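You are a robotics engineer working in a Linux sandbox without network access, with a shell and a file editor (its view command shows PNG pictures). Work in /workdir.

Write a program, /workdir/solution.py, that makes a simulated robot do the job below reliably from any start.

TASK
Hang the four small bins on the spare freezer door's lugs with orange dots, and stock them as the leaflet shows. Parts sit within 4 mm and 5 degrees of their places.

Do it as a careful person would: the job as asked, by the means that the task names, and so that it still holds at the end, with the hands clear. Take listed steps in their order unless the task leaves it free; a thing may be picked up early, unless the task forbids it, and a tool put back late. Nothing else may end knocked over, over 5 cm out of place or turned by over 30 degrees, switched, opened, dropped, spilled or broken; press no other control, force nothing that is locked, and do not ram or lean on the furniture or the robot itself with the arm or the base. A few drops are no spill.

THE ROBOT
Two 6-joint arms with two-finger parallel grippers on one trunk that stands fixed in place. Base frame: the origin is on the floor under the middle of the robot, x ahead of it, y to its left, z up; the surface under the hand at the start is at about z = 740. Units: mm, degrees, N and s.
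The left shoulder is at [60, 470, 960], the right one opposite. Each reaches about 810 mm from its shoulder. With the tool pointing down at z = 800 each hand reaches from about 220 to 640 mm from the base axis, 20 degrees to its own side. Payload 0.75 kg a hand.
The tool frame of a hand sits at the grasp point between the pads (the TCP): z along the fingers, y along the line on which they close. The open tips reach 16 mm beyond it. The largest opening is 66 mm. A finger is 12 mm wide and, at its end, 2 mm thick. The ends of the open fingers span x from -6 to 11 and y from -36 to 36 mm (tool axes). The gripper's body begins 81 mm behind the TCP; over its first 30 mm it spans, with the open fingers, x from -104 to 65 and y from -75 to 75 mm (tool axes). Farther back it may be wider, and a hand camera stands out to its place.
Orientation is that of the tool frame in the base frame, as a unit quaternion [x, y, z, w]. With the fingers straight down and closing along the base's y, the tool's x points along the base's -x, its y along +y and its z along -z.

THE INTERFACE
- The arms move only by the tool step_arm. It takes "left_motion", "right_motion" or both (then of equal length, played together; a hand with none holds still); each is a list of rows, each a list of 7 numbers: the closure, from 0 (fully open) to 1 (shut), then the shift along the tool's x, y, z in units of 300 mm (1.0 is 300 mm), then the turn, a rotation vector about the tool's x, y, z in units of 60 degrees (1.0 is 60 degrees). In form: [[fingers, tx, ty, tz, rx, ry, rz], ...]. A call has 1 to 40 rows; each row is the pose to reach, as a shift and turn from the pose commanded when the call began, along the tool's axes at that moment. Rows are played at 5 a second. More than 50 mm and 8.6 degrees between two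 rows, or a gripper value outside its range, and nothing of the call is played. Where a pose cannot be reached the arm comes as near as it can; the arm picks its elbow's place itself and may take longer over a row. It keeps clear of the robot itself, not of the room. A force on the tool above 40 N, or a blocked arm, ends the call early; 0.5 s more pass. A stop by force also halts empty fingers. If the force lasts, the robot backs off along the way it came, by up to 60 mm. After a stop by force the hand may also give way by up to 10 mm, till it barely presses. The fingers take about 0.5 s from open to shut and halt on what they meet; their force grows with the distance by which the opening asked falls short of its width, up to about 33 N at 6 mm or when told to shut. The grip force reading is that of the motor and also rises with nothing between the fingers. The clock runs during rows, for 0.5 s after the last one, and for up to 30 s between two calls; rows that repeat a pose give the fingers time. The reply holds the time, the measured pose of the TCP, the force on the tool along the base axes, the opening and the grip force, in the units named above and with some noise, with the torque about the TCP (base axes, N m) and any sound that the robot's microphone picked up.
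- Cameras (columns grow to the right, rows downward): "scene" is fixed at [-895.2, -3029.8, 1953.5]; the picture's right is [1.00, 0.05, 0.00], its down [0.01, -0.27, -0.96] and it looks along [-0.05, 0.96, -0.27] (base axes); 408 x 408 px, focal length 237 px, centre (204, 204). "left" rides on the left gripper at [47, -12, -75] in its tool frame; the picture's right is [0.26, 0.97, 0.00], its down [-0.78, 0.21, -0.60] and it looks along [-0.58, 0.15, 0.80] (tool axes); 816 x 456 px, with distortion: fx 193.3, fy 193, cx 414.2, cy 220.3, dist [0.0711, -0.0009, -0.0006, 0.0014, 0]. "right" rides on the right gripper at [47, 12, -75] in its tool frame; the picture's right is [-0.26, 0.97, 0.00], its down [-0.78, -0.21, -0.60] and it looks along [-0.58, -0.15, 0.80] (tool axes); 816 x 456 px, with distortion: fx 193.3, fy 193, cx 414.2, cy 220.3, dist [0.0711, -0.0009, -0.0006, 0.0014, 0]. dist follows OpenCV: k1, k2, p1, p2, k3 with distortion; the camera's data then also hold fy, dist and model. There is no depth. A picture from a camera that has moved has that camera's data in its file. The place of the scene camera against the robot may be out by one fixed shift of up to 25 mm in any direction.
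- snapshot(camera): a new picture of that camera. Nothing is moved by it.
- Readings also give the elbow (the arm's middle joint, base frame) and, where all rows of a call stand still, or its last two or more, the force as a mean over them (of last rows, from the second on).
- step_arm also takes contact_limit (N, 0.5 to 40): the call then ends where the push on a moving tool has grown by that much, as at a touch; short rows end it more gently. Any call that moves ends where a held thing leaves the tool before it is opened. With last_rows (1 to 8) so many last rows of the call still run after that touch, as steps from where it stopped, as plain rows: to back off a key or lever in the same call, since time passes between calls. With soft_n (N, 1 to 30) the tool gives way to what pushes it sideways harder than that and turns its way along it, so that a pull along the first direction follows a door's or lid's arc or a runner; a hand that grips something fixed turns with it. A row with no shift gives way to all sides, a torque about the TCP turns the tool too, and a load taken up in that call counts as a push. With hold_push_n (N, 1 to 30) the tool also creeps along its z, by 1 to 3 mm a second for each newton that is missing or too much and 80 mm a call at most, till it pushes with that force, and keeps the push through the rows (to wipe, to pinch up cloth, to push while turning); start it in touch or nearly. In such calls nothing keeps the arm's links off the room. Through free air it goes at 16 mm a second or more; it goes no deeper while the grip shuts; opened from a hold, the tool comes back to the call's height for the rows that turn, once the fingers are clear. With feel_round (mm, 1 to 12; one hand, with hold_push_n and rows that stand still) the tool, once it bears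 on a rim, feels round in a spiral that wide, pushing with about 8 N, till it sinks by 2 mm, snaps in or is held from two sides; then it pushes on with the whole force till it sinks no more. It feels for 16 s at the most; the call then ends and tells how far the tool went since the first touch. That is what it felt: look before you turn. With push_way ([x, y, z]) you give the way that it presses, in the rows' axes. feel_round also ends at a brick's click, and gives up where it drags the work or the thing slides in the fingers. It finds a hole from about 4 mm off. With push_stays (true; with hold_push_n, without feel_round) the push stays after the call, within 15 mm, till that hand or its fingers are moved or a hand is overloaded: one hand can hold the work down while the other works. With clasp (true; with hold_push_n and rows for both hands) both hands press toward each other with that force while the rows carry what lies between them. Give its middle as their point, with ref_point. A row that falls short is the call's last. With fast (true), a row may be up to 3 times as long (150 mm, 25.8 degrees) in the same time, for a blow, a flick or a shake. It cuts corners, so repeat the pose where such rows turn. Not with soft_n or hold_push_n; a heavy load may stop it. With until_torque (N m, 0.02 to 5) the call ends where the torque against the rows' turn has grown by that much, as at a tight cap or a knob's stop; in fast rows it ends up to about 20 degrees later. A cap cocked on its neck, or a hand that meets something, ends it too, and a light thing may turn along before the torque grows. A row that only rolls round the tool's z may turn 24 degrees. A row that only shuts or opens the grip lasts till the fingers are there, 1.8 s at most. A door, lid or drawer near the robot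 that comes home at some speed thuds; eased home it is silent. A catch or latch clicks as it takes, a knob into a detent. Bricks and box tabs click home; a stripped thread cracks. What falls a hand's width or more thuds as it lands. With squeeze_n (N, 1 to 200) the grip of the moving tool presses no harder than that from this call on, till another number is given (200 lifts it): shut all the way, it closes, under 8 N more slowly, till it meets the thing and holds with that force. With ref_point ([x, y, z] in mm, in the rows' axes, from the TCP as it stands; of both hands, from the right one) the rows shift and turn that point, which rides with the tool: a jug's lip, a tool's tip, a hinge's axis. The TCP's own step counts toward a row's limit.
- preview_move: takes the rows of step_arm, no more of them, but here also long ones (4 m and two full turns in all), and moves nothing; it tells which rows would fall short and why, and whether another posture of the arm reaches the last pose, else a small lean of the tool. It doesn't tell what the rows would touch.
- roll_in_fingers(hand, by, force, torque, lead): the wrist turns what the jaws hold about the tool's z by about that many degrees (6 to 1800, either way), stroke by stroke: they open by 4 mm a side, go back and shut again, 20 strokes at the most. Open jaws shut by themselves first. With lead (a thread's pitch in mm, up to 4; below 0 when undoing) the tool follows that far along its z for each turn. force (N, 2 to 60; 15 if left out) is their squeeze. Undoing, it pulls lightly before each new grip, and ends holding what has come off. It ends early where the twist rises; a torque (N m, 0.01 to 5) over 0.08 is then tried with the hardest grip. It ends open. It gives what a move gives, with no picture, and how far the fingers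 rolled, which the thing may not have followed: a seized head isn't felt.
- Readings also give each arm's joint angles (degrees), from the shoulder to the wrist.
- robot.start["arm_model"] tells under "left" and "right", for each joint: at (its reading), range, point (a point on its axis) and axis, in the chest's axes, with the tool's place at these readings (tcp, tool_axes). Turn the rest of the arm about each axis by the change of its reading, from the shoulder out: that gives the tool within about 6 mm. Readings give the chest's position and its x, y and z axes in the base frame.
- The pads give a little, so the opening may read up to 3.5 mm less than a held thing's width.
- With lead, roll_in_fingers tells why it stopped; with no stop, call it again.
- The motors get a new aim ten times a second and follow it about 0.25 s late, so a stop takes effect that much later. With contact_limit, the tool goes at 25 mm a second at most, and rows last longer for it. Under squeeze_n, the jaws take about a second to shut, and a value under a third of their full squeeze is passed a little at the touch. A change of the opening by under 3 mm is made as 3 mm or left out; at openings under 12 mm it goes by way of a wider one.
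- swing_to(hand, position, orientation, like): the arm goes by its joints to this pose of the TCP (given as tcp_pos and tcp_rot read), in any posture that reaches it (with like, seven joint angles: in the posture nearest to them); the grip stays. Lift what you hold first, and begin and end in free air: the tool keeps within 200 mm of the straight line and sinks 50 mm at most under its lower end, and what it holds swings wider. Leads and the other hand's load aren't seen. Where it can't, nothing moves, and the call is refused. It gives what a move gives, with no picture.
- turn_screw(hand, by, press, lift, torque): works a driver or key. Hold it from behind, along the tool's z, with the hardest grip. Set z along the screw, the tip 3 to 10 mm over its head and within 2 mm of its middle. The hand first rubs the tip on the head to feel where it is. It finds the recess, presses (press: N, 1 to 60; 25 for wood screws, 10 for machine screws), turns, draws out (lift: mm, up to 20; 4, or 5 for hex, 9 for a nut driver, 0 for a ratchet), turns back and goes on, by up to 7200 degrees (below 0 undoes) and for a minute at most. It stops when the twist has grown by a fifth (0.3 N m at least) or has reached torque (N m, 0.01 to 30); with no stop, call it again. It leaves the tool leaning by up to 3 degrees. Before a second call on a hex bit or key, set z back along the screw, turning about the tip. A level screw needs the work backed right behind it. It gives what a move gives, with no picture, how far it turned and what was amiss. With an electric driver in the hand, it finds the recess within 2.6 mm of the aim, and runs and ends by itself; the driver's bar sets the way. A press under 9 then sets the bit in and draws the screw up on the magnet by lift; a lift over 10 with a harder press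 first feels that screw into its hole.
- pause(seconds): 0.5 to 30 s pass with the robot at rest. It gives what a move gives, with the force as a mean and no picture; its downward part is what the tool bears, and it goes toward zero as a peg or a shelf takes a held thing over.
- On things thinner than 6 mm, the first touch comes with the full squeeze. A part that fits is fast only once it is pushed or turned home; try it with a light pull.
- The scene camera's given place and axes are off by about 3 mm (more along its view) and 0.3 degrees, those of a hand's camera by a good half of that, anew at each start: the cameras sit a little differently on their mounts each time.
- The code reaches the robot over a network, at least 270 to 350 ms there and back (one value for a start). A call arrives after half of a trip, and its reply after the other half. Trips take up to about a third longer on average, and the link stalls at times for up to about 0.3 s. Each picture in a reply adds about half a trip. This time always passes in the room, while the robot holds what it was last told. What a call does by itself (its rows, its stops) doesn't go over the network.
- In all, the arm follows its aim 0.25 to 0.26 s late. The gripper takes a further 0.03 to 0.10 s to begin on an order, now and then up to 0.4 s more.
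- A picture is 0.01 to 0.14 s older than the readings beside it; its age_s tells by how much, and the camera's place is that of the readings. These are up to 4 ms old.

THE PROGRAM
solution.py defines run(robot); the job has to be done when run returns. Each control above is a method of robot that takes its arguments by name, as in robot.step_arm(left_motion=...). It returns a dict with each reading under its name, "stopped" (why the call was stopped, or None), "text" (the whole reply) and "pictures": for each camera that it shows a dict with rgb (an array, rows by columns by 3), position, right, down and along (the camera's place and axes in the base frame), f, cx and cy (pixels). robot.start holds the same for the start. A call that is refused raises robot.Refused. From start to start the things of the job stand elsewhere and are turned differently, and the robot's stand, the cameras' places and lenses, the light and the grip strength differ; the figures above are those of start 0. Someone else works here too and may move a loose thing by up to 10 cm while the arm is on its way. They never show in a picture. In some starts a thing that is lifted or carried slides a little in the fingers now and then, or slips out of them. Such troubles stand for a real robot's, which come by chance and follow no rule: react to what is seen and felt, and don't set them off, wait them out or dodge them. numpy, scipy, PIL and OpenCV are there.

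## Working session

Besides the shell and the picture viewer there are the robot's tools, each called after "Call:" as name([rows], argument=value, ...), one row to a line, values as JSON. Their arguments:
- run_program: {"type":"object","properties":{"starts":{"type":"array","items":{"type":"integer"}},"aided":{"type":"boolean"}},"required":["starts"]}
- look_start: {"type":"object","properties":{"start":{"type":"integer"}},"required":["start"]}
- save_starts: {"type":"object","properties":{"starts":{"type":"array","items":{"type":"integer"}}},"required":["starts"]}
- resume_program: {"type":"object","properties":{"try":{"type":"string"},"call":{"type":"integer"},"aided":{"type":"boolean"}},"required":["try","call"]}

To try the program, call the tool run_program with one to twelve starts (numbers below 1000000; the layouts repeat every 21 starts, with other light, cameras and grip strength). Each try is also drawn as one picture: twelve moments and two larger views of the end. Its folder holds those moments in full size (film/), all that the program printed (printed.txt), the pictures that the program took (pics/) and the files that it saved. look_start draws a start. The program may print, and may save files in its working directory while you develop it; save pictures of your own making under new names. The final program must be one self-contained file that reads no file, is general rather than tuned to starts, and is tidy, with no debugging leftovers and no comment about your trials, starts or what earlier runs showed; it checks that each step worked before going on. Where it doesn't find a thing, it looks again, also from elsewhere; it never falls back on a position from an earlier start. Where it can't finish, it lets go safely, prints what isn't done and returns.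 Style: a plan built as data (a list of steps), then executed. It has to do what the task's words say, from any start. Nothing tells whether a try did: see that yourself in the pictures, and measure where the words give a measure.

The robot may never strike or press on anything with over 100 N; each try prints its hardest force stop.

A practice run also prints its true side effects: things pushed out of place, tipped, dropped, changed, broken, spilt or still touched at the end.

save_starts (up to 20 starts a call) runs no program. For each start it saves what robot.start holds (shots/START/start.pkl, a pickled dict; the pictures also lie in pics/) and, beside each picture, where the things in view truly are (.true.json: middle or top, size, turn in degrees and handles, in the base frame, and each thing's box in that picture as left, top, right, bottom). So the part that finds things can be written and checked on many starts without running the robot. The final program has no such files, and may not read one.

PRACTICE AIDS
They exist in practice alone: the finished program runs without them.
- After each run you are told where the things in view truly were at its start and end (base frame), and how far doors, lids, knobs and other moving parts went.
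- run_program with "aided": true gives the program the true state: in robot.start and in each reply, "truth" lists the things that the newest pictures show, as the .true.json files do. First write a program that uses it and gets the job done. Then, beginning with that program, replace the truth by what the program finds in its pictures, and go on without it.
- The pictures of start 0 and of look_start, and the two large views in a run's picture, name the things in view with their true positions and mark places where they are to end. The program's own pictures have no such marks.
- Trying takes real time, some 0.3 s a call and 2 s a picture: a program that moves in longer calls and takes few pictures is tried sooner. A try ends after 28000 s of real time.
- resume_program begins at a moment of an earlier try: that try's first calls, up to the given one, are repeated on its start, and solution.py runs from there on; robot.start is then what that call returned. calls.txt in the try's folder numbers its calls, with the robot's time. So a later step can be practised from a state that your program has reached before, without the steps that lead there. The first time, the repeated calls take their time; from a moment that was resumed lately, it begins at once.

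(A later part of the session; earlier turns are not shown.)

```bash
cd /workdir; cat src/a_geo.py src/b_solid.py src/c_shape.py
```

```text
import collections
import contextlib
import copy
import functools
import itertools
import weakref

import cv2
import numpy as np
from scipy.optimize import least_squares
from scipy.sparse.csgraph import dijkstra
from scipy.spatial import ConvexHull
from scipy.spatial.transform import Rotation

inv = np.linalg.inv
norm = np.linalg.norm


class Trouble(Exception):
    """A step did not work."""


# ---------------------------------------------------------------- geometry

def shift(*xyz):
    """Pose that only moves, by x, y, z."""
    pose = np.eye(4)
    pose[:3, 3] = np.ravel(xyz)
    return pose


def turn(axis, degrees):
    """Pose (or poses) that only turns about the axis 'x', 'y' or 'z'."""
    k = "xyz".index(axis)
    i, j = (k + 1) % 3, (k + 2) % 3
    cos, sin = np.cos(np.radians(degrees)), np.sin(np.radians(degrees))
    pose = np.zeros(np.shape(degrees) + (4, 4))
    pose[..., k, k] = pose[..., 3, 3] = 1
    pose[..., i, i], pose[..., i, j], pose[..., j, i], pose[..., j, j] = cos, -sin, sin, cos
    return pose


def twist(six):
    """Pose from a shift in mm and a rotation vector in degrees."""
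    pose = shift(six[:3])
    pose[:3, :3] = cv2.Rodrigues(np.radians(np.asarray(six[3:6], float)))[0]
    return pose


def untwist(pose):
    return np.r_[pose[:3, 3], Rotation.from_matrix(pose[:3, :3]).as_rotvec(degrees=True)]


def apply(pose, points):
    """Points carried by a pose, or by each of several poses."""
    moved = np.asarray(points, float) @ np.swapaxes(pose[..., :3, :3], -1, -2)
    return moved + (pose[:3, 3] if pose.ndim == 2 else pose[:, None, :3, 3])


def unit(vectors):
    return vectors / np.maximum(norm(vectors, axis=-1, keepdims=True), 1e-9)


def ramp(value, low, high):
    return np.clip((value - low) / (high - low), 0, 1)


def aim(position, heading, pitch, roll=0.0):
    """Tool pose; pitch 0 points down, pitch 90 points level along the heading."""
    return shift(position) @ turn("z", heading) @ turn("y", 180 - pitch) @ turn("z", roll)


def heading_of(pose):
    return np.degrees(np.arctan2(pose[1, 0], pose[0, 0]))


def tilt_of(pose):
    return np.degrees(np.arccos(np.clip(pose[2, 2], -1, 1)))


# -------------------------------------------------------------- kinematics

SHOULDER = {"left": np.array([60.0, 470, 960]), "right": np.array([60.0, -470, 960])}
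MIRROR = {"left": -1, "right": 1}
JOINT_AXES = "zyyzyz"
LINKS = [shift(link) for link in
         [(0, 0, 0), (0, 0, 0), (60, 0, 300), (0, 0, 200), (0, 0, 100), (0, 0, 0)]]
WRIST_TO_TCP = 199.5
JOINT_LOW = np.array([-165, -98, 18, -168, 12, -168])
JOINT_HIGH = np.array([165, 66, 170, 168, 120, 168])


def chain(hand, joints):
    """Frames of the six joints and of the tool, for one or several sets of joint angles."""
    pose, frames = shift(SHOULDER[hand]), []
    for axis, link, angle in zip(JOINT_AXES, LINKS, np.transpose(joints)):
        pose = pose @ link @ turn(axis, angle * MIRROR[hand] if axis == "z" else angle)
        frames.append(pose)
    return frames + [pose @ shift(0, 0, WRIST_TO_TCP)]


def forward(hand, joints):
    return chain(hand, joints)[-1]


def inverse(hand, pose):
    """Joint angles for one or several tool poses, elbow up and wrist unflipped; NaN if out of reach."""
    x, y, z = np.moveaxis(pose[..., :3, 3] - WRIST_TO_TCP * pose[..., :3, 2] - SHOULDER[hand], -1, 0)
    upper, fore, knee = np.hypot(60, 300), 300.0, np.arctan2(60, 300)
    cosine = (x * x + y * y + z * z - upper ** 2 - fore ** 2) / (2 * upper * fore)
    bend = np.arccos(np.where(abs(cosine) > 1, np.nan, cosine))
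    yaw = np.arctan2(y, x)
    lean = np.arctan2(np.hypot(x, y), z) - knee - np.arctan2(fore * np.sin(bend), upper + fore * np.cos(bend))
    rest = turn("y", -np.degrees(lean + bend + knee)) @ turn("z", -np.degrees(yaw)) @ pose
    side = MIRROR[hand]
    return np.degrees(np.stack([side * yaw, lean, bend + knee, side * np.arctan2(rest[..., 1, 2], rest[..., 0, 2]),
                                np.arccos(np.clip(rest[..., 2, 2], -1, 1)),
                                side * np.arctan2(rest[..., 2, 1], -rest[..., 2, 0])], axis=-1))


def joint_room(joints):
    """Degrees left to the nearest joint limit; negative beyond one."""
    return np.nan_to_num(np.minimum(joints - JOINT_LOW, JOINT_HIGH - joints).min(axis=-1), nan=-99.0)
from a_geo import *

# ------------------------------------------------------------------ solids


def spaced(a, b, spacing, ends=False):
    """Points along a line."""
    count = max(1, round(norm(np.subtract(b, a)) / spacing))
    shares = np.linspace(0, 1, count + 1) if ends else (np.arange(count) + 0.5) / count
    return np.asarray(a) + shares[:, None] * np.subtract(b, a)


class Solid:
    """Convex body round the given corners."""

    def __init__(self, corners):
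        self.hull = ConvexHull(np.asarray(corners, float))
        self.corners = self.hull.points[self.hull.vertices]
        self.planes = np.unique(self.hull.equations.round(5), axis=0)

    def moved(self, pose):
        other = object.__new__(Solid)
        other.corners, other.planes = apply(pose, self.corners), self.planes @ inv(pose)
        return other

    def edges(self):
        """Both ends and both face normals of each edge."""
        normals = self.hull.equations[:, :3]
        for face, neighbours in enumerate(self.hull.neighbors):
            for k, other in enumerate(neighbours):
                if other > face and normals[face] @ normals[other] < 0.9999:
                    a, b = self.hull.points[np.delete(self.hull.simplices[face], k)]
                    yield a, b, normals[face], normals[other]

    def skin(self, spacing):
        """Points all over the surface."""
        points = [self.corners] + [spaced(a, b, spacing) for a, b, _, _ in self.edges()]
        for a, b, c in self.hull.points[self.hull.simplices]:
            count = int(max(norm(b - a), norm(c - a)) / spacing) + 1
            points += [spaced(a + (b - a) * s, a + (c - a) * s, spacing)
                       for s in np.linspace(0, 1, count + 1)[1:]]
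        points = np.vstack(points)
        return points[np.unique((points / (0.7 * spacing)).round(), axis=0, return_index=True)[1]]

    def gap(self, points):
        """Distance of the points from the solid (never too large); negative inside."""
        return (points @ self.planes[:, :3].T + self.planes[:, 3]).max(axis=-1)

    def hides(self, eye, points, margin=0.0):
        """Which points lie behind the solid, grown by the margin, as seen from the eye."""
        start = self.planes[:, :3] @ eye + self.planes[:, 3] - margin
        rate = (points - eye) @ self.planes[:, :3].T + 1e-9
        share = -start / rate
        enter = np.where(rate < 0, share, 0).max(axis=-1)
        return np.maximum(enter, 0) < np.where(rate > 0, share, 1).min(axis=-1).clip(max=1)


def block(x, y, z):
    """Box between the given pairs of bounds."""
    return Solid(list(itertools.product(x, y, z)))


def rod(a, b, radius, sides=12):
    """Prism round the line from a to b."""
    across = np.linalg.svd([np.subtract(b, a)])[2][1:]
    angles = np.arange(sides) * 2 * np.pi / sides
    ring = radius * np.c_[np.cos(angles), np.sin(angles)] @ across
    return Solid(np.vstack([ring + a, ring + b]))


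def least_gap(points, solids, far=60.0):
    """Smallest distance between the points and the solids, up to far."""
    points = points.reshape(-1, 3)
    low, high = points.min(axis=0), points.max(axis=0)
    for solid in solids:
        start, end = solid.corners.min(axis=0) - max(far, 0), solid.corners.max(axis=0) + max(far, 0)
        if (start < high).all() and (end > low).all():
            near = points[((points > start) & (points < end)).all(axis=1)]
            if len(near):
                far = min(far, solid.gap(near).min())
    return far


# The hand, in the tool's frame. A finger's y counts outward from the inner face of its tip.
FULL_OPENING = 66.0
FINGER = [Solid([(x, y, z) for x, ys, z in [(-2, (0, 2.5), 16), (9, (0, 2.5), 16), (18, (4.5, 20.5), -39),
                                            (-16, (4.5,), -39), (-23, (25.5,), -46),
                                            (-22, (6.5, 26), -60), (19, (6.5, 25), -60)] for y in ys]),
          Solid([(x, y, z) for xs, z in [((0, 18), -41), ((0, 25), -49), ((-22, 25), -57),
                                         ((-22, 19), -81)] for x in xs for y in (6.5, 25)])]
PALM = [block((-30, 30), (-75, 75), (-111, -81)), block((30, 66), (-34, 34), (-110, -68)),
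        block((-104, -30), (-24, 24), (-145, -88)), block((-38, 38), (-36, 36), (-225, -111))]
PADS = (3.5, 0, 9)    # where the fingers bear on a thing
FINGER_SKIN = np.vstack([FINGER[0].skin(8), FINGER[1].skin(16)])
PALM_SKIN = np.vstack([part.skin(17) for part in PALM])
FOREARM_SKIN = rod((0, 0, 0), (0, 0, 100), 40, 6).skin(35)


def finger_poses(opening):
    return [shift(0, side * opening / 2, 0) @ np.diag([1.0, side, 1, 1]) for side in (1, -1)]


@functools.lru_cache(64)
def hand_skin(opening):
    return np.vstack([apply(pose, FINGER_SKIN) for pose in finger_poses(opening)] + [PALM_SKIN])
from b_solid import *

# ------------------------------------------------------------------ things

BLUE, ORANGE, YELLOW, GREEN, PURPLE, GREY = range(6)


def edge_marks(solid, tint, along=None):
    """Marks on a solid's edges: point, direction, two face normals, outward way and tint."""
    return [np.r_[point, unit(b - a), first, second, first + second, tint]
            for a, b, first, second in solid.edges()
            if along is None or abs(unit(b - a) @ unit(along)) > 0.99
            for point in spaced(a, b, 4)]


def print_marks(a, b, normal, outward, tint):
    """Marks on the border of a colour printed on a face."""
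    return [np.r_[point, unit(np.subtract(b, a)), normal, 0, 0, 0, outward, tint]
            for point in spaced(a, b, 4)]


def patches(xs, ys, zs, normal, tint, sign=1):
    """Spots of known colour: point, normal, tint, and whether they have it (1) or lack it (-1)."""
    return [np.r_[point, normal, tint, sign] for point in itertools.product(xs, ys, zs)]


class Shape:
    """A kind of thing. Its origin is under its middle; x points into the door when in place."""

    def __init__(self, name, size, tint, heart, symmetry, solids, marks, coat, width, squeeze, give=0.0):
        self.name, self.size, self.tint, self.symmetry = name, np.array(size, float), tint, symmetry
        self.solids, self.marks, self.coat = solids, np.array(marks), np.array(coat)
        self.heart = heart    # a point that shows the tint from most sides
        self.skin = np.vstack([solid.skin(14) for solid in solids])
        self.middle = shift(0, 0, size[2] / 2)
        self.width = width    # the least and the greatest opening of fingers that hold it
        self.squeeze = squeeze    # the grip (N) that it bears, which makes it thinner by give (mm)
        self.gripped = copy.copy(self)
        self.gripped.marks = self.marks * np.r_[1 - give / size[0], np.ones(15)]

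    def apart(self, a, b):
        """How far two poses of this shape differ: the larger of mm between the middles, and degrees."""
        move = inv(a @ self.middle) @ b @ self.middle
        period = self.symmetry or 1e-3
        return max(norm(move[:3, 3]), tilt_of(move), abs((heading_of(move) + period / 2) % period - period / 2))


def bin_shape():
    corner = [(-30.5 - 8.3 * np.sin(a), 79 + 8.3 * np.cos(a), 56.7) for a in np.linspace(0, np.pi / 2, 4)]
    half = np.array([(-11, 87.3, 56.7)] + corner)
    rim = np.vstack([half, half[::-1] * [1, -1, 1]])
    marks, coat = [], []
    for a, b in zip(rim, rim[1:]):
        marks += edge_marks(rod(a, b, 3), BLUE, along=b - a)
        coat += [np.r_[point, 0, 0, 0, BLUE, 1] for point in spaced(a, b, 12) if norm(b - a) > 8]
    walls = [block((-40, 42), (-88, 88), (0, 3)), block((-42, -36), (-90, 90), (0, 60)),
             block((39, 42), (-88, 88), (0, 60))]
    for side in (1, -1):
        ys = (side * 88, side * 96.5)
        marks += edge_marks(block((5, 30), ys, (49, 54)), BLUE)
        marks += edge_marks(block((23, 30), ys, (37, 49)), BLUE, along=np.array([0, 0, 1]))
        coat += patches((9, 17, 26), [side * 92], [52], (0, 0, 0), BLUE)
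        coat += patches((-3, 37), [side * 87], [56.7], (0, 0, 0), BLUE, -1)
        walls += [block((-40, 42), (side * 85, side * 88), (0, 60)), block((5, 30), ys, (49, 54))]
    coat += patches((-52, -25), (-60, -20, 20, 60), [56.7], (0, 0, 0), BLUE, -1)
    return Shape("bin", (84, 193, 60), BLUE, (-38.8, 0, 56.7), 360, walls, marks, coat, (1.2, 8), 200)


def can_shape():
    label = rod((0, 0, 37), (0, 0, 87.3), 26, 40)
    marks, coat = edge_marks(label, ORANGE, along=np.array([0, 0, 1])), []
    for a, b, first, second in label.edges():
        if abs(a[2] - b[2]) < 1:
            side, cap = sorted((first, second), key=lambda normal: abs(normal[2]))
            marks += print_marks(a, b, side, cap, ORANGE)
            if cap[2] > 0:
                marks += print_marks(*(np.array([a, b]) * [0.965, 0.965, 0] + [0, 0, 97.8]), cap, side, GREY)
    for angle in np.radians(np.arange(0, 360, 30)):
        x, y = np.cos(angle), np.sin(angle)
        coat += patches([26 * x], [26 * y], (46, 74, 82), (x, y, 0), ORANGE)
        coat += patches([18 * x], [18 * y], [98], (0, 0, 1), ORANGE, -1)
    body = rod((0, 0, 0), (0, 0, 98), 26.3, 16)
    return Shape("can", (52, 52, 98), ORANGE, (0, 0, 62), 0, [body], marks, coat, (42, 55), 24)


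def pack_shape(name, size, tint, band=None):
    x, y, z = size[0] / 2, size[1] / 2, size[2]
    body = block((-x, x), (-y, y), (0, z))
    xs, ys = np.linspace(4 - x, x - 4, 3), np.linspace(4 - y, y - 4, 6)
    marks = edge_marks(block((0.35 - x, x - 0.35), (0.35 - y, y - 0.35), (1, z - 0.8)), tint)
    coat = patches(xs, ys, [z], (0, 0, 1), tint)
    for side in (1, -1):
        coat += patches(xs, [side * y], (25, z - 35, z - 8), (0, side, 0), tint)
        if band:
            coat += patches([side * x], ys, (20, band - 8), (side, 0, 0), tint)
            coat += patches([side * x], ys[[0, -1]], (band + 4, z - 4), (side, 0, 0), GREEN)
            for height, way in ((band, -1), (z - 0.9, 1)):
                marks += print_marks((side * x, -y, height), (side * x, y, height), (side, 0, 0),
                                     (-0.01 * side, 0, way), GREEN)
        else:
            coat += patches([side * x], ys, [z - 5], (side, 0, 0), tint)
    return Shape(name, size, tint, (0, 0, 50), 180, [body], marks, coat, (2 * x - 8, 2 * x + 14), 15, 2.0)


BIN, CAN = bin_shape(), can_shape()
CARTON = pack_shape("carton", (42, 76, 92), YELLOW, band=64.3)
BOX = pack_shape("box", (46, 158, 98), PURPLE)

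# The door, in its own frame (see DOT_SITES).
LUG_HEIGHTS = 95.0 + 45.0 * np.arange(8)
DOOR_BODY = ([block((44, 90), (-240, 240), (0, 482))]
             + [block((0, 44), ys, (0, 482)) for ys in ((-224, -206), (-9, 9), (206, 224))])
DOOR_PARTS = ([block((14, 44), (-224, 224), (458, 482)), block((30, 44), (-224, 224), (0, 50))]
              + [block((-56, 174), ys, (0, 24)) for ys in ((-216, -170), (170, 216))]
              + [block((10, 23), ys, (z - 5, z + 5)) for z in LUG_HEIGHTS
                 for ys in ((-206, -197.5), (-17.5, 17.5), (197.5, 206))])


class Thing:
    """One bin, can, carton or box, and where it was last seen."""

    def __init__(self, shape, pose):
        self.shape, self.pose = shape, pose
        self.home = pose    # where it last stood on the table
        self.step = None    # the step that has put it on the door

    @property
    def solids(self):
        return [solid.moved(self.pose) for solid in self.shape.solids]
```

```bash
cd /workdir; cat src/d_view.py src/e_cal.py src/f_fit.py
```

```text
from c_shape import *

# ---------------------------------------------------------------- pictures

CLEAR_ROWS = 420    # the hand's body hides the rows below


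def eye_pose(picture):
    left, _, right = np.linalg.svd(np.c_[picture["right"], picture["down"], picture["along"]])
    pose = shift(picture["position"])
    pose[:3, :3] = left @ right
    return pose


def sample(image, pixels):
    """Values of an image of bytes between its pixels, from 0 to 1."""
    grid = pixels.reshape(-1, 2).astype(np.float32)
    grid = np.pad(grid, ((0, -len(grid) % 512 or 512), (0, 0))).reshape(-1, 512, 2)
    values = cv2.remap(image, grid, None, cv2.INTER_LINEAR, borderMode=cv2.BORDER_REPLICATE)
    values = values.reshape((-1,) + image.shape[2:])[:pixels.size // 2]
    return values.reshape(pixels.shape[:-1] + image.shape[2:]) / np.float32(255)


class View:
    """A picture of a hand camera, placed by the calibration of its arm."""

    def __init__(self, picture, calibration, opening):
        self.calibration, self.opening = calibration, opening
        self.image = cv2.GaussianBlur(picture["rgb"], (0, 0), 0.7)
        self.focus = np.array([picture["f"], picture["fy"]])
        self.centre = np.array([picture["cx"], picture["cy"]]) - 0.5
        self.distortion = np.asarray(picture["dist"], float)
        self.joints = calibration.readings(picture)
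        self.dots, self.whites = self.find_dots(picture["rgb"])

    @property
    def tool(self):
        return self.calibration.tool(self.joints)

    @property
    def pose(self):
        placed = self.calibration.placed
        if self not in placed:
            placed[self] = self.calibration.camera(self.joints)
        return placed[self]

    def pixels(self, local):
        """Pixels of points in the camera's frame; far outside for points it cannot see."""
        depth = np.maximum(local[..., 2], 1e-3)
        x, y = local[..., 0] / depth, local[..., 1] / depth
        k1, k2, p1, p2, _ = self.distortion
        r = np.minimum(x * x + y * y, 12)
        gain = 1 + r * (k1 + k2 * r)
        bent = np.stack([x * gain + 2 * p1 * x * y + p2 * (r + 2 * x * x),
                         y * gain + 2 * p2 * x * y + p1 * (r + 2 * y * y)], axis=-1)
        return np.clip(bent, -20, 20) * self.focus + self.centre

    def project(self, points):
        return self.pixels(apply(inv(self.pose), points))

    def rays(self, pixels):
        """Directions of pixels in the camera's frame."""
        bent = (pixels - self.centre) / self.focus
        straight = bent
        for _ in range(12):
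            seen = (self.pixels(np.c_[straight, np.ones(len(bent))]) - self.centre) / self.focus
            straight = straight + 0.6 * (bent - seen)
        return unit(np.c_[straight, np.ones(len(bent))])

    def clear(self):
        """Image that is white where neither the fingers nor the hand's body are in the way."""
        height, width = self.image.shape[:2]
        grid = np.stack(np.meshgrid(np.arange(1.5, width, 4), np.arange(1.5, height, 4)), axis=-1)
        eye = self.calibration.eye
        far = apply(eye, 300 * self.rays(grid.reshape(-1, 2)))
        hidden = np.any([part.moved(pose).hides(eye[:3, 3], far, 1.2)
                         for pose in finger_poses(self.opening) for part in FINGER], axis=0)
        clear = cv2.resize(np.uint8(255) * ~hidden.reshape(grid.shape[:2]), (width, height))
        clear[:2] = clear[CLEAR_ROWS:] = clear[:, :2] = clear[:, -2:] = 0
        return clear

    def colours(self, pixels):
        """The colours of pixels, with the door's white as 1."""
        return sample(self.image, pixels) * 255 / self.calibration.white

    def tints(self):
        """Images of how well each pixel has each tint. Glare may hide blue or yellow."""
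        planes = np.array(cv2.split(self.image), np.float32)
        glare = ramp(planes, 240, 250)
        planes /= self.calibration.white[:, None, None]
        light = planes.max(axis=0) + 0.06
        red, green, blue = planes / light
        tints = {
            BLUE: np.maximum(ramp(np.minimum(green, blue) - red, 0.06, 0.13) * ramp(light, 0.2, 0.35)
                             * ramp(blue - green, -0.06, 0), 0.5 * glare[1] * glare[2]),
            ORANGE: ramp(red - green, 0.2, 0.3) * ramp(green - blue, 0.1, 0.2),
            YELLOW: np.maximum(ramp(2 * green - red - blue, 0.22, 0.4) * ramp(green - red, 0.12, 0.05),
                               0.5 * glare[0] * glare[1]),
            GREEN: ramp(green - red, 0, 0.12) * ramp(green - blue, 0.1, 0.2),
            PURPLE: ramp(np.minimum(red, blue) - green, 0.1, 0.22),
            GREY: ramp(abs(red - green) + abs(green - blue), 0.35, 0.2)}
        return [(255 * tints[tint]).astype(np.uint8) for tint in sorted(tints)]

    def tint(self, tints, pixels):
        """How well the pixels have their tints, one tint for each along the first axis."""
        values = np.zeros(pixels.shape[:-1])
        for tint in np.unique(tints):
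            values[tints == tint] = sample(self.tints[int(tint)], pixels[tints == tint])
        return values

    def shows(self, points, solids=()):
        """Which points are in the picture, clear of the hand and in front of the solids."""
        seen, eye = sample(self.clear, self.project(points)) > 0.7, self.pose[:3, 3]
        for solid in solids:
            seen[seen] = ~solid.hides(eye, points[seen], 0.5)
        return seen

    @staticmethod
    def find_dots(rgb):
        """Middles of the orange spots that lie on a pale ground, and the colours of that ground."""
        image = cv2.GaussianBlur(rgb[:CLEAR_ROWS].astype(np.float32), (0, 0), 0.6) + 1
        red, green, blue = np.moveaxis(image, -1, 0)
        orange = (red > 1.3 * green) & (red > 1.4 * blue) & (red > 30) & (green > 0.8 * blue)
        _, labels, boxes, _ = cv2.connectedComponentsWithStats(orange.astype(np.uint8))
        dots, whites = [], []
        for label, (x, y, wide, high, area) in enumerate(boxes):
            if not (max(3, 0.35 * wide * high) < area < 1500 and 4 < x < image.shape[1] - wide - 4
                    and 4 < y < CLEAR_ROWS - high - 4):
                continue
            window = np.s_[y - 4:y + high + 4, x - 4:x + wide + 4]
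            spot = (labels[window] == label).astype(np.uint8)
            near, around = (cv2.dilate(spot, np.ones((size, size))) > 0 for size in (5, 7))
            ground = image[window][around & ~near]
            white = np.median(ground, axis=0)
            if white[2] < 0.7 * white[0] or (ground.max(axis=1) < 0.35 * white.max()).mean() > 0.02:
                continue
            strength = (image[window] / white) @ [1, -0.5, -0.5]
            weights = ramp(strength / np.percentile(strength[spot > 0], 75), 0.15, 0.85) * near
            if weights.sum() > 1:
                dots.append([np.average(axis, weights=weights) for axis in np.mgrid[window][::-1]])
                whites.append(white)
        return np.reshape(dots, (-1, 2)), np.reshape(whites, (-1, 3))
from d_view import *

# ------------------------------------------------------------- calibration

# The door's frame: origin on the table under the middle rib's front, x into the door.
DOT_SIDES = np.array([(209.5, 4.7), (-4.7, -209.5)])    # left column, right column
DOT_SITES = np.array([[[(0, y, z) for y in sides] for z in LUG_HEIGHTS] for sides in DOT_SIDES])
TABLE = 740.0


class Calibration:
    """How an arm differs from its readings: joint zeros, shoulder pose and camera mount."""

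    SPREAD = np.array([1.5, 0.4, 0.4, 4, 4, 4, 20, 20, 8, 0.3, 0.3, 2, 1.3, 1.3, 3.5, 0.15, 0.15, 0.15])

    def __init__(self, hand, tool, picture):
        self.hand, side = hand, MIRROR[hand]
        self.mount = shift(47.1, 12.5 * side, -75.2) @ turn("z", 90 + 14.85 * side) @ turn("x", -36.63)
        self.slip = picture["position"] - (tool @ self.mount)[:3, 3]    # of the pictures' data
        self.white = np.ones(3)
        self.expected = np.zeros(18)
        self.adopt(self.expected)

    def adopt(self, values):
        self.values, self.zeros = values, values[:6]
        self.base = shift(SHOULDER[self.hand]) @ twist(values[6:12]) @ shift(-SHOULDER[self.hand])
        self.eye = self.mount @ twist(values[12:])
        self.placed = weakref.WeakKeyDictionary()    # the views' poses under these values

    def readings(self, picture):
        """The joint readings at which a picture was taken."""
        return inverse(self.hand, shift(-self.slip) @ eye_pose(picture) @ inv(self.mount))

    def frames(self, joints):
        return [self.base @ frame for frame in chain(self.hand, joints + self.zeros)]

    def tool(self, joints):
        return self.base @ forward(self.hand, joints + self.zeros)

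    def camera(self, joints):
        return self.tool(joints) @ self.eye

    def joints(self, tool):
        """The readings at which the tool truly has this pose, or these poses."""
        return inverse(self.hand, inv(self.base) @ tool) - self.zeros

    def guesses(self, views, count=6):
        """Likely sets of values, each with the door's pose and the dots' levels that go with it."""
        joints = np.array([view.joints for view in views for _ in view.dots])
        if len(joints) < 12:
            return []
        rays = np.vstack([view.rays(view.dots) for view in views])
        read = forward(self.hand, joints)
        places, found = np.arange(-60.0, 300, 6), []
        for wrist in itertools.product(np.linspace(-7.5, 7.5, 7), repeat=3):
            tools = forward(self.hand, joints + np.r_[0, 0, 0, wrist])
            offset = (read - tools)[:, :3, 3].mean(axis=0)
            eyes = tools @ self.mount
            starts, ways = eyes[:, :3, 3] + offset, np.einsum("nij,nj->ni", eyes[:, :3, :3], rays)
            for x in np.arange(570.0, 700, 28):
                hits = starts + ways * ((x - starts[:, 0]) / np.maximum(ways[:, 0], 0.05))[:, None]
                level = np.exp(-((hits[:, 2, None] - TABLE - LUG_HEIGHTS) / 14) ** 2)
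                across = hits[:, 1] - places[:, None, None, None] - DOT_SIDES[..., None]
                votes = (np.exp(-(across / 14) ** 2) @ level).clip(max=len(views) / 2).swapaxes(2, 3)
                scores = np.sort(votes.sum(axis=3), axis=2)[..., -2:].sum(axis=(1, 2))
                best = scores.argmax()
                found.append((scores[best], np.r_[0, 0, 0, wrist, offset, np.zeros(9)],
                              shift(x, places[best], TABLE), best_levels(votes[best])))
        return [guess[1:] for guess in sorted(found, key=lambda guess: -guess[0])[:count]]

    def refine(self, views, dots, tolerances):
        """Fit the values so that the dots (in the room) fall on their spots; return the matches."""
        pairs = []
        for tolerance in tolerances:
            pairs = [(view, dot, spot) for view in views for dot, spot in match(view, dots, tolerance)]
            if len(pairs) < 10:
                return []
            joints = np.array([view.joints for view, _, _ in pairs])
            points = dots[[dot for _, dot, _ in pairs]]
            spots = np.array([view.dots[spot] for view, _, spot in pairs])

            def misses(values):
                self.adopt(values)
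                eyes = self.camera(joints)
                local = np.einsum("nji,nj->ni", eyes[:, :3, :3], points - eyes[:, :3, 3])
                miss = (views[0].pixels(local) - spots).ravel() / (0.1 + tolerance / 20)
                return np.r_[miss / (1 + (miss / 2) ** 2) ** 0.25,
                             (values - self.expected) / self.SPREAD]

            self.adopt(least_squares(misses, self.values, x_scale=self.SPREAD, max_nfev=12).x)
        self.white = np.median([view.whites[spot] for view, _, spot in pairs], axis=0)
        return pairs

    def settle(self, views, door=None):
        """Calibrate on views of the door; return its pose and the two dotted levels a column."""
        results = []
        for values, seen, levels in self.guesses(views):
            pose = seen if door is None else door
            values[6:9] += pose[:3, 3] - seen[:3, 3]
            self.expected = np.r_[np.zeros(6), values[6:]]
            self.adopt(values)
            for tolerances in (18, 12, 7, 4), (7, 4, 2, 1):
                pairs = self.refine(views, dots_of(pose, levels), tolerances)
                sites = apply(pose, DOT_SITES.reshape(-1, 3))
                hits = [site for view in views for site, _ in match(view, sites, tolerances[-1])]
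                levels = best_levels(np.bincount(hits, minlength=len(sites)).reshape(2, -1, 2))
            if len({dot for _, dot, _ in pairs}) >= 7:
                results.append((len(pairs), self.values, self.expected, self.white, pose, levels))
        if not results or max(result[0] for result in results) < 30:
            self.adopt(np.zeros(18))
            raise Trouble(f"the {self.hand} camera does not find the door's orange dots")
        _, values, self.expected, self.white, pose, levels = max(results, key=lambda result: result[0])
        self.adopt(values)
        return pose, levels


def best_levels(votes):
    """The two levels of each column whose dots, on both sides, have the most votes."""
    return np.sort(np.argsort(np.sqrt(votes).sum(axis=2), axis=1)[:, -2:], axis=1)


def dots_of(door, levels):
    return apply(door, np.vstack([sites[rows] for sites, rows in zip(DOT_SITES, levels)]).reshape(-1, 3))


def match(view, dots, tolerance):
    """Index pairs of dots and the spots of a picture that lie within the tolerance of them."""
    if not len(view.dots):
        return []
    apart = norm(view.project(dots)[:, None] - view.dots, axis=2)
    return [(dot, spot) for dot, spot in enumerate(apart.argmin(axis=1))
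            if apart[dot, spot] < tolerance and apart[:, spot].argmin() == dot]
from e_cal import *

# ---------------------------------------------------------------- finding

GRAZING = 0.25    # a face seen more obliquely than this cosine mirrors the room


def edges_near(shape, pose, pivot, view, solids, spread):
    """Compare a shape's outline with a picture.

    For each mark in view: how its pixel moves across the edge with the pose, how sure its place is,
    the offsets of the picture's edges near it, how likely each is the mark's, and the mark's weight.
    """
    marks = shape.marks
    sight = unit(apply(inv(pose), view.pose[:3, 3]) - marks[:, :3])
    first, second = (sight * marks[:, 6:9]).sum(axis=1), (sight * marks[:, 9:12]).sum(axis=1)
    printed = ~marks[:, 9:12].any(axis=1)
    sharp = (marks[:, 6:9] * marks[:, 9:12]).sum(axis=1) < 0.5
    first, second = first > GRAZING * sharp, second > GRAZING * sharp
    crease = sharp & first & second
    shown = np.where(printed, first, crease | (first != second))
    shown[shown] = view.shows(apply(pose, marks[shown, :3]), solids)
    marks, crease = marks[shown], crease[shown]

    points = apply(pose, marks[:, :3])
    pixels, ahead, outside = view.project(np.array(
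        [points] + [apply(pose, marks[:, :3] + 0.5 * marks[:, way]) for way in (np.s_[3:6], np.s_[12:15])]))
    normals = unit(ahead - pixels) @ [[0, 1], [-1, 0]]
    normals *= np.sign((normals * (outside - pixels)).sum(axis=1, keepdims=True))
    nudges = np.array([pivot @ twist(0.1 * step) @ inv(pivot) for step in np.eye(6)])
    rates = 10 * ((view.project(apply(nudges, points)) - pixels) * normals).sum(axis=2).T
    blur = np.hypot(norm(rates * spread, axis=1), 0.6).clip(max=16)

    reach = int(2.5 * blur.max(initial=0)) + 4
    steps = np.arange(-reach, reach + 1.0)
    line = pixels[:, None] + steps[:, None] * normals[:, None]
    colours, tint = view.colours(line), view.tint(marks[:, 15], line)
    change = norm(colours[:, 2:] - colours[:, :-2], axis=2)
    before, peak, after = change[:, :-2], change[:, 1:-1], change[:, 2:]
    offsets = steps[2:-2] + 0.5 * (after - before) / np.maximum(2 * peak - before - after, 1e-6)
    inner, outer = np.maximum(tint[:, :-4], tint[:, 1:-3]), tint[:, 4:]
    clear = sample(view.clear, line) > 0.7
    likely = (ramp(peak / (colours[:, 2:-2].max(axis=2) + 0.1), 0.025, 0.2) * np.sqrt(inner)
              * np.where(crease[:, None], outer, 1 - np.where(marks[:, 15:] == GREY, 0, 0.75) * outer)
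              * (peak > before) * (peak >= after) * clear[:, :-4] * clear[:, 4:])
    weights = (4 * norm(ahead - pixels, axis=1)).clip(max=1) * np.where(crease, 0.5, 1)
    return rates, blur, offsets.clip(-reach, reach), likely, weights


class Fit:
    """The pose at which a shape lies best on the edges in some pictures.

    The spread tells how far the first guess may be off, as shifts and turns in the pivot's frame.
    """

    def __init__(self, shape, guess, views, spread, solids=(), pivot=None):
        start = guess @ shape.middle if pivot is None else pivot
        spread, state, local = np.array(spread, float), np.zeros(6), inv(start) @ guess
        for scale in 1, 0.8, 0.6, 0.4, 0.25, 0.15, 0.08, 0.04, 0, 0:
            pivot = start @ twist(state)
            firmness, pull = np.diag(spread ** -2), -state / spread ** 2
            agreed = self.seen = 0.0
            for view in views:
                rates, blur, offsets, likely, weights = edges_near(
                    shape, pivot @ local, pivot, view, solids, scale * spread)
                shares = likely * np.exp(-0.5 * (offsets / blur[:, None]) ** 2)
                total = shares.sum(axis=1)
                trust = 0.3 * weights / (total + 0.15) / blur ** 2
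                firmness = firmness + rates.T @ (rates * (trust * total)[:, None])
                pull = pull + rates.T @ (trust * (shares * offsets).sum(axis=1))
                agreed += weights @ (likely * (abs(offsets) < 1.2)).sum(axis=1).clip(max=0.3) / 0.3
                self.seen += weights.sum()
            state = state + np.linalg.solve(firmness, pull)
        self.pose = start @ twist(state) @ local
        self.doubt = np.sqrt(np.diag(inv(firmness)))
        self.edges = agreed / (self.seen + 3)
        self.colour = support(shape, self.pose[None], views, solids)[0]


def support(shape, poses, views, solids=()):
    """For each pose, how well the pictures show the shape's colours there, up to 1."""
    coat = shape.coat
    points = apply(poses, coat[:, :3]).swapaxes(0, 1)
    normals = (coat[:, 3:6] @ poses[:, :3, :3].swapaxes(1, 2)).swapaxes(0, 1)
    sums, counts = np.zeros((2,) + points.shape[:2])
    for view in views:
        facing = (normals * unit(view.pose[:3, 3] - points)).sum(axis=2)
        shown = view.shows(points, solids) * np.where(normals.any(axis=2), ramp(facing, 0.1, 0.5), 1)
        sums += shown * view.tint(coat[:, 6], view.project(points))
        counts += shown
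    has, lacks = coat[:, 7] > 0, coat[:, 7] < 0
    return (sums[has].sum(axis=0) / (counts[has].sum(axis=0) + 2)
            - sums[lacks].sum(axis=0) / (counts[lacks].sum(axis=0) + 2))


def best_views(views, points, solids, count=7):
    """The views that show most of the points, and from nearest."""
    worth = [np.sum(view.shows(points, solids) / norm(points - view.pose[:3, 3], axis=1)) for view in views]
    return [views[k] for k in np.argsort(worth)[-count:]]


def guesses(shape, views, solids, count):
    """Poses at which the shape, standing on the table among the solids, may be."""
    hearts = np.array(list(itertools.product(range(320, 720, 4), range(-420, 660, 4), [TABLE + 3 + shape.heart[2]])))
    shown = np.array([view.shows(hearts, solids) for view in views])
    tinted = np.array([sample(view.tints[shape.tint], view.project(hearts)) for view in views])
    votes = (tinted * shown).sum(axis=0) / (shown.sum(axis=0) + 0.5)
    turns = turn("z", np.arange(0, shape.symmetry or 1, 6 if shape is BIN else 15)) @ shift(-np.array(shape.heart))
    hearts = hearts[np.argsort(-votes)[:min(40000 // len(turns), (votes > 0.15).sum())]]
    if not len(hearts):
        return []
    poses = (np.array([shift(heart) for heart in hearts])[:, None] @ turns).reshape(-1, 4, 4)
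    values, cells = np.zeros(len(poses)), (poses[:, :2, 3] // 120) @ [1, 100]
    for cell in np.unique(cells):
        part = poses[cells == cell]
        values[cells == cell] = support(shape, part, best_views(views, part[::20, :3, 3] + [0, 0, 50], solids))
    found = []
    while len(found) < count and values.max() > 0.2:
        found.append(poses[values.argmax()])
        values[norm(poses[:, :3, 3] - found[-1][:3, 3], axis=1) < 25] = 0
    return found
```

```bash
cd /workdir/dev; cat spy.py full.py base.py mk.sh lg.sh ed.py p1.py pl.sh; ls ../runs | tail -30
```

```text
import traceback,builtins
LOGF=open('log.txt','w')
def print(*a): builtins.print(*a,file=LOGF,flush=True)
PEEK=True; MEAS=[]; SNAPS=[]
class Spy:
    def __init__(s,r): s.r=r; s.start=r.start; s.Refused=r.Refused; s.truth=r.start.get('truth'); s.t=0; s.n=0; s.pic=None; s.prev=None
    job=None; told=set()
    def watch(s,truth):
        if not s.job or not truth or not s.job.things: return
        held=[a.held for a in s.job.arms if a.held]
        for t in true_things(truth):
            c=np.array(t.raw['centre'])+GAUGE; ds=[norm(apply(u.pose,u.shape.middle[:3,3])-c) for u in s.job.things if u.shape is t.shape]+[norm(apply(a.tool@a.hold,a.held.shape.middle[:3,3])-c) for a in s.job.arms if a.held]
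            if ds and min(ds)>9 and s.job.door is not None and (key:=tuple(c//3)) not in s.told and not s.told.add(key): print('   WATCH',s.n,t.shape.name,c-GAUGE,t.raw['yaw'],t.raw['tilt'],f'{min(ds):.0f}')
    def __getattr__(s,k):
        f=getattr(s.r,k)
        def call(**kw):
            if s.t>2000: raise TimeoutError
            x=f(**kw); s.t=x.get('t',s.t); s.n+=1
            if k=='snapshot': s.truth=x.get('truth'); s.pic=x['pictures'][kw['camera']]; SNAPS.append(dict(n=s.n,hand=kw['camera'],pic=packpic(s.pic),truth=s.truth,reply={a:b for a,b in x.items() if a not in('pictures','truth')},prev=s.prev))
            else: s.prev={a:b for a,b in x.items() if a not in('pictures','truth')}
            if k=='snapshot': s.watch(x.get('truth'))
            if x.get('stopped'): print('   STOP',k,x['stopped'])
            snd=[l for l in x.get('text','').split('\n') if not l.startswith(('t:','left_','right_','chest','taken','left joints allow','right joints allow'))]
            if snd: print('   TEXT',s.n,snd)
            return x
        return call
GAUGE=np.zeros(3)
def terr(truth,thing):
    ts=[t for t in true_things(truth) if t.shape is thing.shape]
    if not ts: return None,'unseen'
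    m=apply(thing.pose,thing.shape.middle[:3,3])-GAUGE; t=min(ts,key=lambda t:norm(np.array(t.raw['centre'])-m)); r=t.raw
    sym=thing.shape.symmetry; dy=((heading_of(thing.pose)-r['yaw']-90+sym/2)%sym-sym/2) if sym else 0
    return t,f"true{np.array(r['centre'],float)} yaw{(r['yaw']+180)%180-90:.0f} tilt{r['tilt']}/{r['foot_top_z'][1]-r['foot_top_z'][0]-thing.shape.size[2]:.0f} err{m-r['centre']} dyaw{dy:.1f} tilt{tilt_of(thing.pose):.1f}"
def caldict(a): return {k:v for k,v in a.calibration.__dict__.items() if k!='placed'}
def packpic(p): return dict(p,rgb=cv2.imencode('.png',p['rgb'])[1])
def instrument(spy):
    f0=Fit.__init__; FITS=[]
    def finit(self,*a,**k): f0(self,*a,**k); FITS[:]=FITS[-1:]+[self]
    Fit.__init__=finit
    m0=Job.measure
    def measure(self,arm,thing,spread,*a,**k):
        import sys
        tag=sys._getframe(1).f_code.co_name+('-nb' if 'least' in k else ''); guess=arm.tool@arm.hold if thing is arm.held else thing.pose; fit=None
        try:
            r=m0(self,arm,thing,spread,*a,**k); fit=[f for f in FITS if f.pose is thing.pose][0]; return r
        finally:
            print(f' {spy.n} {tag}',terr(spy.truth,thing)[1],f'e{fit.edges:.2f} c{fit.colour:.2f} n{fit.seen:.0f}' if fit else 'FAILED',f'op{arm.opening}',f'd{r:.1f}' if fit else '')
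            MEAS.append(dict(n=spy.n,tag=tag,hand=arm.hand,opening=arm.opening,pic=SNAPS[-1]['pic'],truth=spy.truth,shape=thing.shape.name,guess=guess,pose=thing.pose,held=thing is arm.held,spread=spread,cal=caldict(arm),door=self.door,others=[(t.shape.name,t.pose) for t in self.things if t is not thing]))
    Job.measure=measure
    s0=Arm.settle
    def settle(self,goal,*a,**k):
        n=spy.n; r=s0(self,goal,*a,**k)
        if spy.n-n>2 or r>1.5: print(f'   settle {spy.n-n} tries miss {r:.1f}',self.tool[:3,3]-goal[:3,3],'bias',self.bias)
        return r
    Arm.settle=settle
    t0=Arm.route
    def route(self,goal,solids,margin):
        t=time.time(); p=t0(self,goal,solids,margin)
        if p is None or margin<24 or time.time()-t>2: print(f'   route m{margin}',None if p is None else len(p),f'{time.time()-t:.1f}s')
        return p
    Arm.route=route
    p0=Job.pick
    def pick(self,m,*a,**k):
        g=m.grasp.pose; print(f'  move {m.arm.hand} v{m.value:.1f} from{(m.pose[:3,3]-GAUGE)[:2].round()} hd{heading_of(m.pose):.0f} tcp{g[:3,3].round()} z{g[:3,2].round(2)} x{g[:3,0].round(1)}'); return p0(self,m,*a,**k)
    Job.pick=pick
    n0=Job.find
    def find(self,views):
        dd=[x['centre'] for s in SNAPS for x in s['truth'] or [] if x['name']=='spare freezer door']
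        if dd and not GAUGE.any(): GAUGE[:]=self.door[:3,3]-[dd[0][0]-59,dd[0][1],740]; print('gauge',GAUGE,'door',dd[0],'levels',self.levels.tolist())
        t=time.time(); n0(self,views); print(' find',len(views),'views',len(self.things),f'things {time.time()-t:.0f}s')
        seen={tuple(x['centre']):x for s in SNAPS[-len(views):] for x in s['truth'] or [] if x['name'] in NAMES}
        for th in self.things:
            if not th.step:
                u,txt=terr(list(seen.values()),th)
                if u is None or th.shape.apart(th.pose,shift(GAUGE)@u.pose)>2: print('   ',th.shape.name,txt)
    Job.find=find
    g0=Arm.grip
    def grip(self,opening,*a,**k):
        import sys
        th=self.held; pk=PEEK and th and th.step and th.shape is not BIN and sys._getframe(1).f_code.co_name=='let_go'
        def show(tag): sn=spy.snapshot(camera=self.hand); u=Thing(th.shape,self.tool@self.hold); print('   ',tag,terr(sn['truth'],u)[1],f'j3 {self.joints[2]:.0f}')
        if pk: show('down')
        g0(self,opening,*a,**k)
        if pk: show('open')
    Arm.grip=grip
    q0=Job.perform
    def perform(self,step):
        n=spy.n
        if self.error(step)[0]>=TOLERANCE: print('#',step.words,f't{spy.t:.0f} call{spy.n}')
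        q0(self,step)
        if spy.n>n: STATES[spy.n]=freeze(self)
    Job.perform=perform
    j0=Job.__init__
    def init(self,*a): j0(self,*a); spy.job=self
    Job.__init__=init
STATES={}
def freeze(job):
    return pickle.dumps(dict(gauge=GAUGE,door=job.door,levels=job.levels,span=job.span,vacated=job.vacated,things=[(t.shape.name,t.pose,t.home,PLAN.index(t.step) if t.step else None) for t in job.things],
      arms=[({k:v for k,v in a.__dict__.items() if k in('joints','opening','closure','command','bias','drag','read_tool')},caldict(a)) for a in job.arms]))
def thaw(spy,run,call):
    d=pickle.loads(pickle.load(open(f'/workdir/runs/{run}/states.pkl','rb'))[call]); SH={s.name:s for s in (BIN,CAN,CARTON,BOX)}
    spy.start=dict(pickle.load(open('/workdir/shots/0/start.pkl','rb'))); job=Job(spy,PLAN); spy.n=call; GAUGE[:]=d['gauge']
    for k in 'door','levels','span','vacated': setattr(job,k,d[k])
    for n,p,h,s in d['things']: t=Thing(SH[n],p); t.home=h; t.step=None if s is None else PLAN[s]; job.things.append(t)
    for a,(x,c) in zip(job.arms,d['arms']): a.__dict__.update(x); a.calibration.__dict__.update(c); a.calibration.adopt(a.calibration.values)
    job.sure=True; return job
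def dump(spy):
    pickle.dump(MEAS,open('meas.pkl','wb')); pickle.dump(STATES,open('states.pkl','wb'))
    pickle.dump((dict(spy.r.start,pictures={h:packpic(p) for h,p in spy.r.start['pictures'].items()}),SNAPS),open('snaps.pkl','wb'))
def known_job(robot):
    spy=Spy(robot); instrument(spy); job=Job(spy,PLAN); arms,job.door,s=known(spy); job.arms=list(arms.values()); spy.job=job; job.levels=[[0,4],[1,5]]
    job.things=true_things(robot.start['truth']); ys=np.concatenate([apply(t.pose,t.shape.skin)[:,1] for t in job.things]); job.span=ys.min(),ys.max(); job.sure=True
    return spy,job
real_run=run
def run(robot):
    spy=Spy(robot); instrument(spy)
    try: real_run(spy)
    except Exception: builtins.print(traceback.format_exc()[-300:]); print(traceback.format_exc())
    print('end t',spy.t,'door',None if spy.job.door is None else spy.job.door[:3,3],spy.job.levels.tolist(),[round(spy.job.error(s)[0],1) for s in PLAN]); dump(spy)
import pickle,time
np.set_printoptions(suppress=True,precision=1,linewidth=170)
def known(robot):
    arms={h:Arm(robot,h) for h in ('left','right')}
    for s in (0,2,3,6,10,12,15,19):
        st,cv=pickle.load(open('/workdir/dev/calv.pkl','rb'))[s]
        if np.allclose(st,robot.start['left_tcp_pos'],atol=1.0):
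            for h,a in arms.items(): a.calibration.adopt(cv[h][0]); a.calibration.white=cv[h][1]
            return arms,shift(626,166 if s==10 else 116,740),s
    raise SystemExit('unknown start')
NAMES={'small door bin':BIN,'peach nectar can':CAN,'lemon ice carton':CARTON,'freeze pop box':BOX}
def true_things(truth):
    out=[]
    for t in truth or []:
        if t['name'] in NAMES:
            sh=NAMES[t['name']]; th=Thing(sh,shift(t['centre'])@turn('z',t['yaw']+90)@shift(0,0,-sh.size[2]/2)); th.raw=t; out.append(th)
    return out
def peek(robot,a,shape,near,tag=''):
    sn=robot.snapshot(camera=a.hand); LOG.append((tag,a.hand,a.opening,sn['pictures'][a.hand],sn['truth']))
    ts=[t for t in true_things(sn['truth']) if t.shape is shape]
    if not ts: print(tag,'unseen'); return None
    t=min(ts,key=lambda t:norm(t.pose[:3,3]-near[:3,3])); r=t.raw
    print(tag,r['centre'],r['yaw'],r['tilt'],{k:v for k,v in r.items() if k not in('name','centre','yaw','tilt','size','foot_top_z')},'want',apply(near,shape.middle[:3,3]),'open',a.opening); return t
LOG=[]
def cocked(shape,al,be,off,flip,extra=8):
    d,w,H=shape.size; h=d*np.tan(np.radians(al))+extra; op=d*np.cos(np.radians(al))+h*np.sin(np.radians(al))
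    R=turn('y',180-al)@turn('x',be)@turn('z',flip); c=turn('y',-al)[:3,0]
    return shift(np.array([-d/2,off,H-h])+c*op/2-16*R[:3,2])@R,op
DOOR=DOOR_BODY+DOOR_PARTS
#!/bin/bash
cd /workdir/src; python3 ../dev/build.py $(ls [a-y]_*.py) $(for f in "$@"; do echo ../dev/$f; done); python3 -c "import ast;ast.parse(open('/workdir/solution.py').read())"
#!/bin/bash
# brief log: lg.sh run [from-pattern]
for d in /workdir/runs/$1*; do echo "== $(basename $d)"; awk -v p="${2:-.}" '$0~p{f=1} f' $d/log.txt | grep -v -E '^ [0-9]+ (pick|carry|hang|set_down) .* d[0-2]\.[0-9]$|settle|route|TEXT|-nb|^# hang the lower|open true' | sed 's/ c0\.[0-9]*//; s/ dyaw/ dy/; s/  */ /g' | cut -c1-${W:-150} | awk '!(s[$0]++)' | head -${N:-45}; done
def sub(p,*pairs):
    p=p if '/' in p else '/workdir/src/'+p
    t=open(p).read()
    for a,b in pairs:
        assert t.count(a)==1,(p,a,t.count(a))
        t=t.replace(a,b)
    open(p,'w').write(t)
# offline check of the planner on true layouts
from d9 import *
from i_job import *
def tiny(m):
    g=m.grasp.pose; return f'{m.arm.hand[0]} v{m.value:.1f} from{m.pose[:2,3].round()} hd{heading_of(m.pose):.0f} tcp{g[:3,3].round()} z{g[:3,2].round(2)} x{g[:3,0].round(1)}'
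class Rb: Refused=KeyError
def layout(s):
    r=Rb(); r.start=pickle.load(open(f'../shots/{s}/start.pkl','rb')); job=Job(r,PLAN)
    job.door=shift(626,166 if s==10 else 116,740); job.levels=[[0,4],[1,5]]
    seen={}
    import json,glob
    for f in glob.glob(f'../shots/{s}/pics/*.true.json'):
        d=json.load(open(f)); d=d if isinstance(d,list) else d.get('things',d)
        for t in true_things(d): seen[tuple(t.raw['centre'])]=t
    job.things=list(seen.values())
    if len(job.things)<10:
        for t in scene(s)[1]:
            if min(norm(t.pose[:3,3]-u.pose[:3,3]) for u in job.things)>20: job.things.append(t)
    pass; ys=np.concatenate([apply(t.pose,t.shape.skin)[:,1] for t in job.things]); job.span=ys.min(),ys.max()
    for a in job.arms: a.joints=a.calibration.joints(PARKED[a.hand])
    return job
if __name__=='__main__':
  for s in map(int,sys.argv[1:]):
    job=layout(s); print('start',s,len(job.things))
    import os
    order=eval(os.environ.get('O','range(10)'))
    for step in [PLAN[i] for i in order]:
        place=job.place_of(step); ways=ways_in(step.shape,place)
        while True:
            t=time.time(); loose=[x for x in job.things if x.shape is step.shape and x.step is None]
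            if not loose: break
            try: m,ch=job.choose(loose,ways)
            except Trouble as e: print(e); break
            v,w=job.best_way(m.arm,job.obstacles(m.arm,m.thing),inv(m.grasp.pose),m.grasp.going,ch)
            print(step.shape.name,step.across,'' if ch is ways else 'RELAY',tiny(m),f'| room{v+w.cost:.1f} tilt{tilt_of(w.poses[-1]):.0f} hd{heading_of(w.poses[-1]):.0f}',m.arm.calibration.joints(w.poses[-1]@m.grasp.pose).round().astype(int),f'{time.time()-t:.1f}s')
            job.vacated.append(m.thing.pose); m.thing.pose=place if ch is ways else w.poses[-1]
            if ch is ways: m.thing.step=step; break
#!/bin/bash
awk '/^start/{printf "\n%s %s: ",$2,$3; next} {r=($3=="RELAY"); a=r?$4:$3; v=r?$5:$4; match($0,/tilt[0-9]+/); t=substr($0,RSTART+4,RLENGTH-4); if($1=="no"||$1=="Traceback") printf "[%s] ",$0; else printf "%s%s%s%s%s ",substr($1,1,3),(r?">":"."),a,substr(v,2),(t>0?"/"t:"")} END{print ""}'
024_start12
024_start2
024_start3
025_start0
025_start3
026_start3
027_start0
027_start12
027_start2
027_start3
028_start0
028_start1
028_start3
028_start4
029_start0
029_start10
029_start12
029_start2
029_start5
029_start6
029_start7
029_start8
030_start0
030_start10
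030_start16
030_start17
030_start2
030_start5
030_start6
030_start7
```

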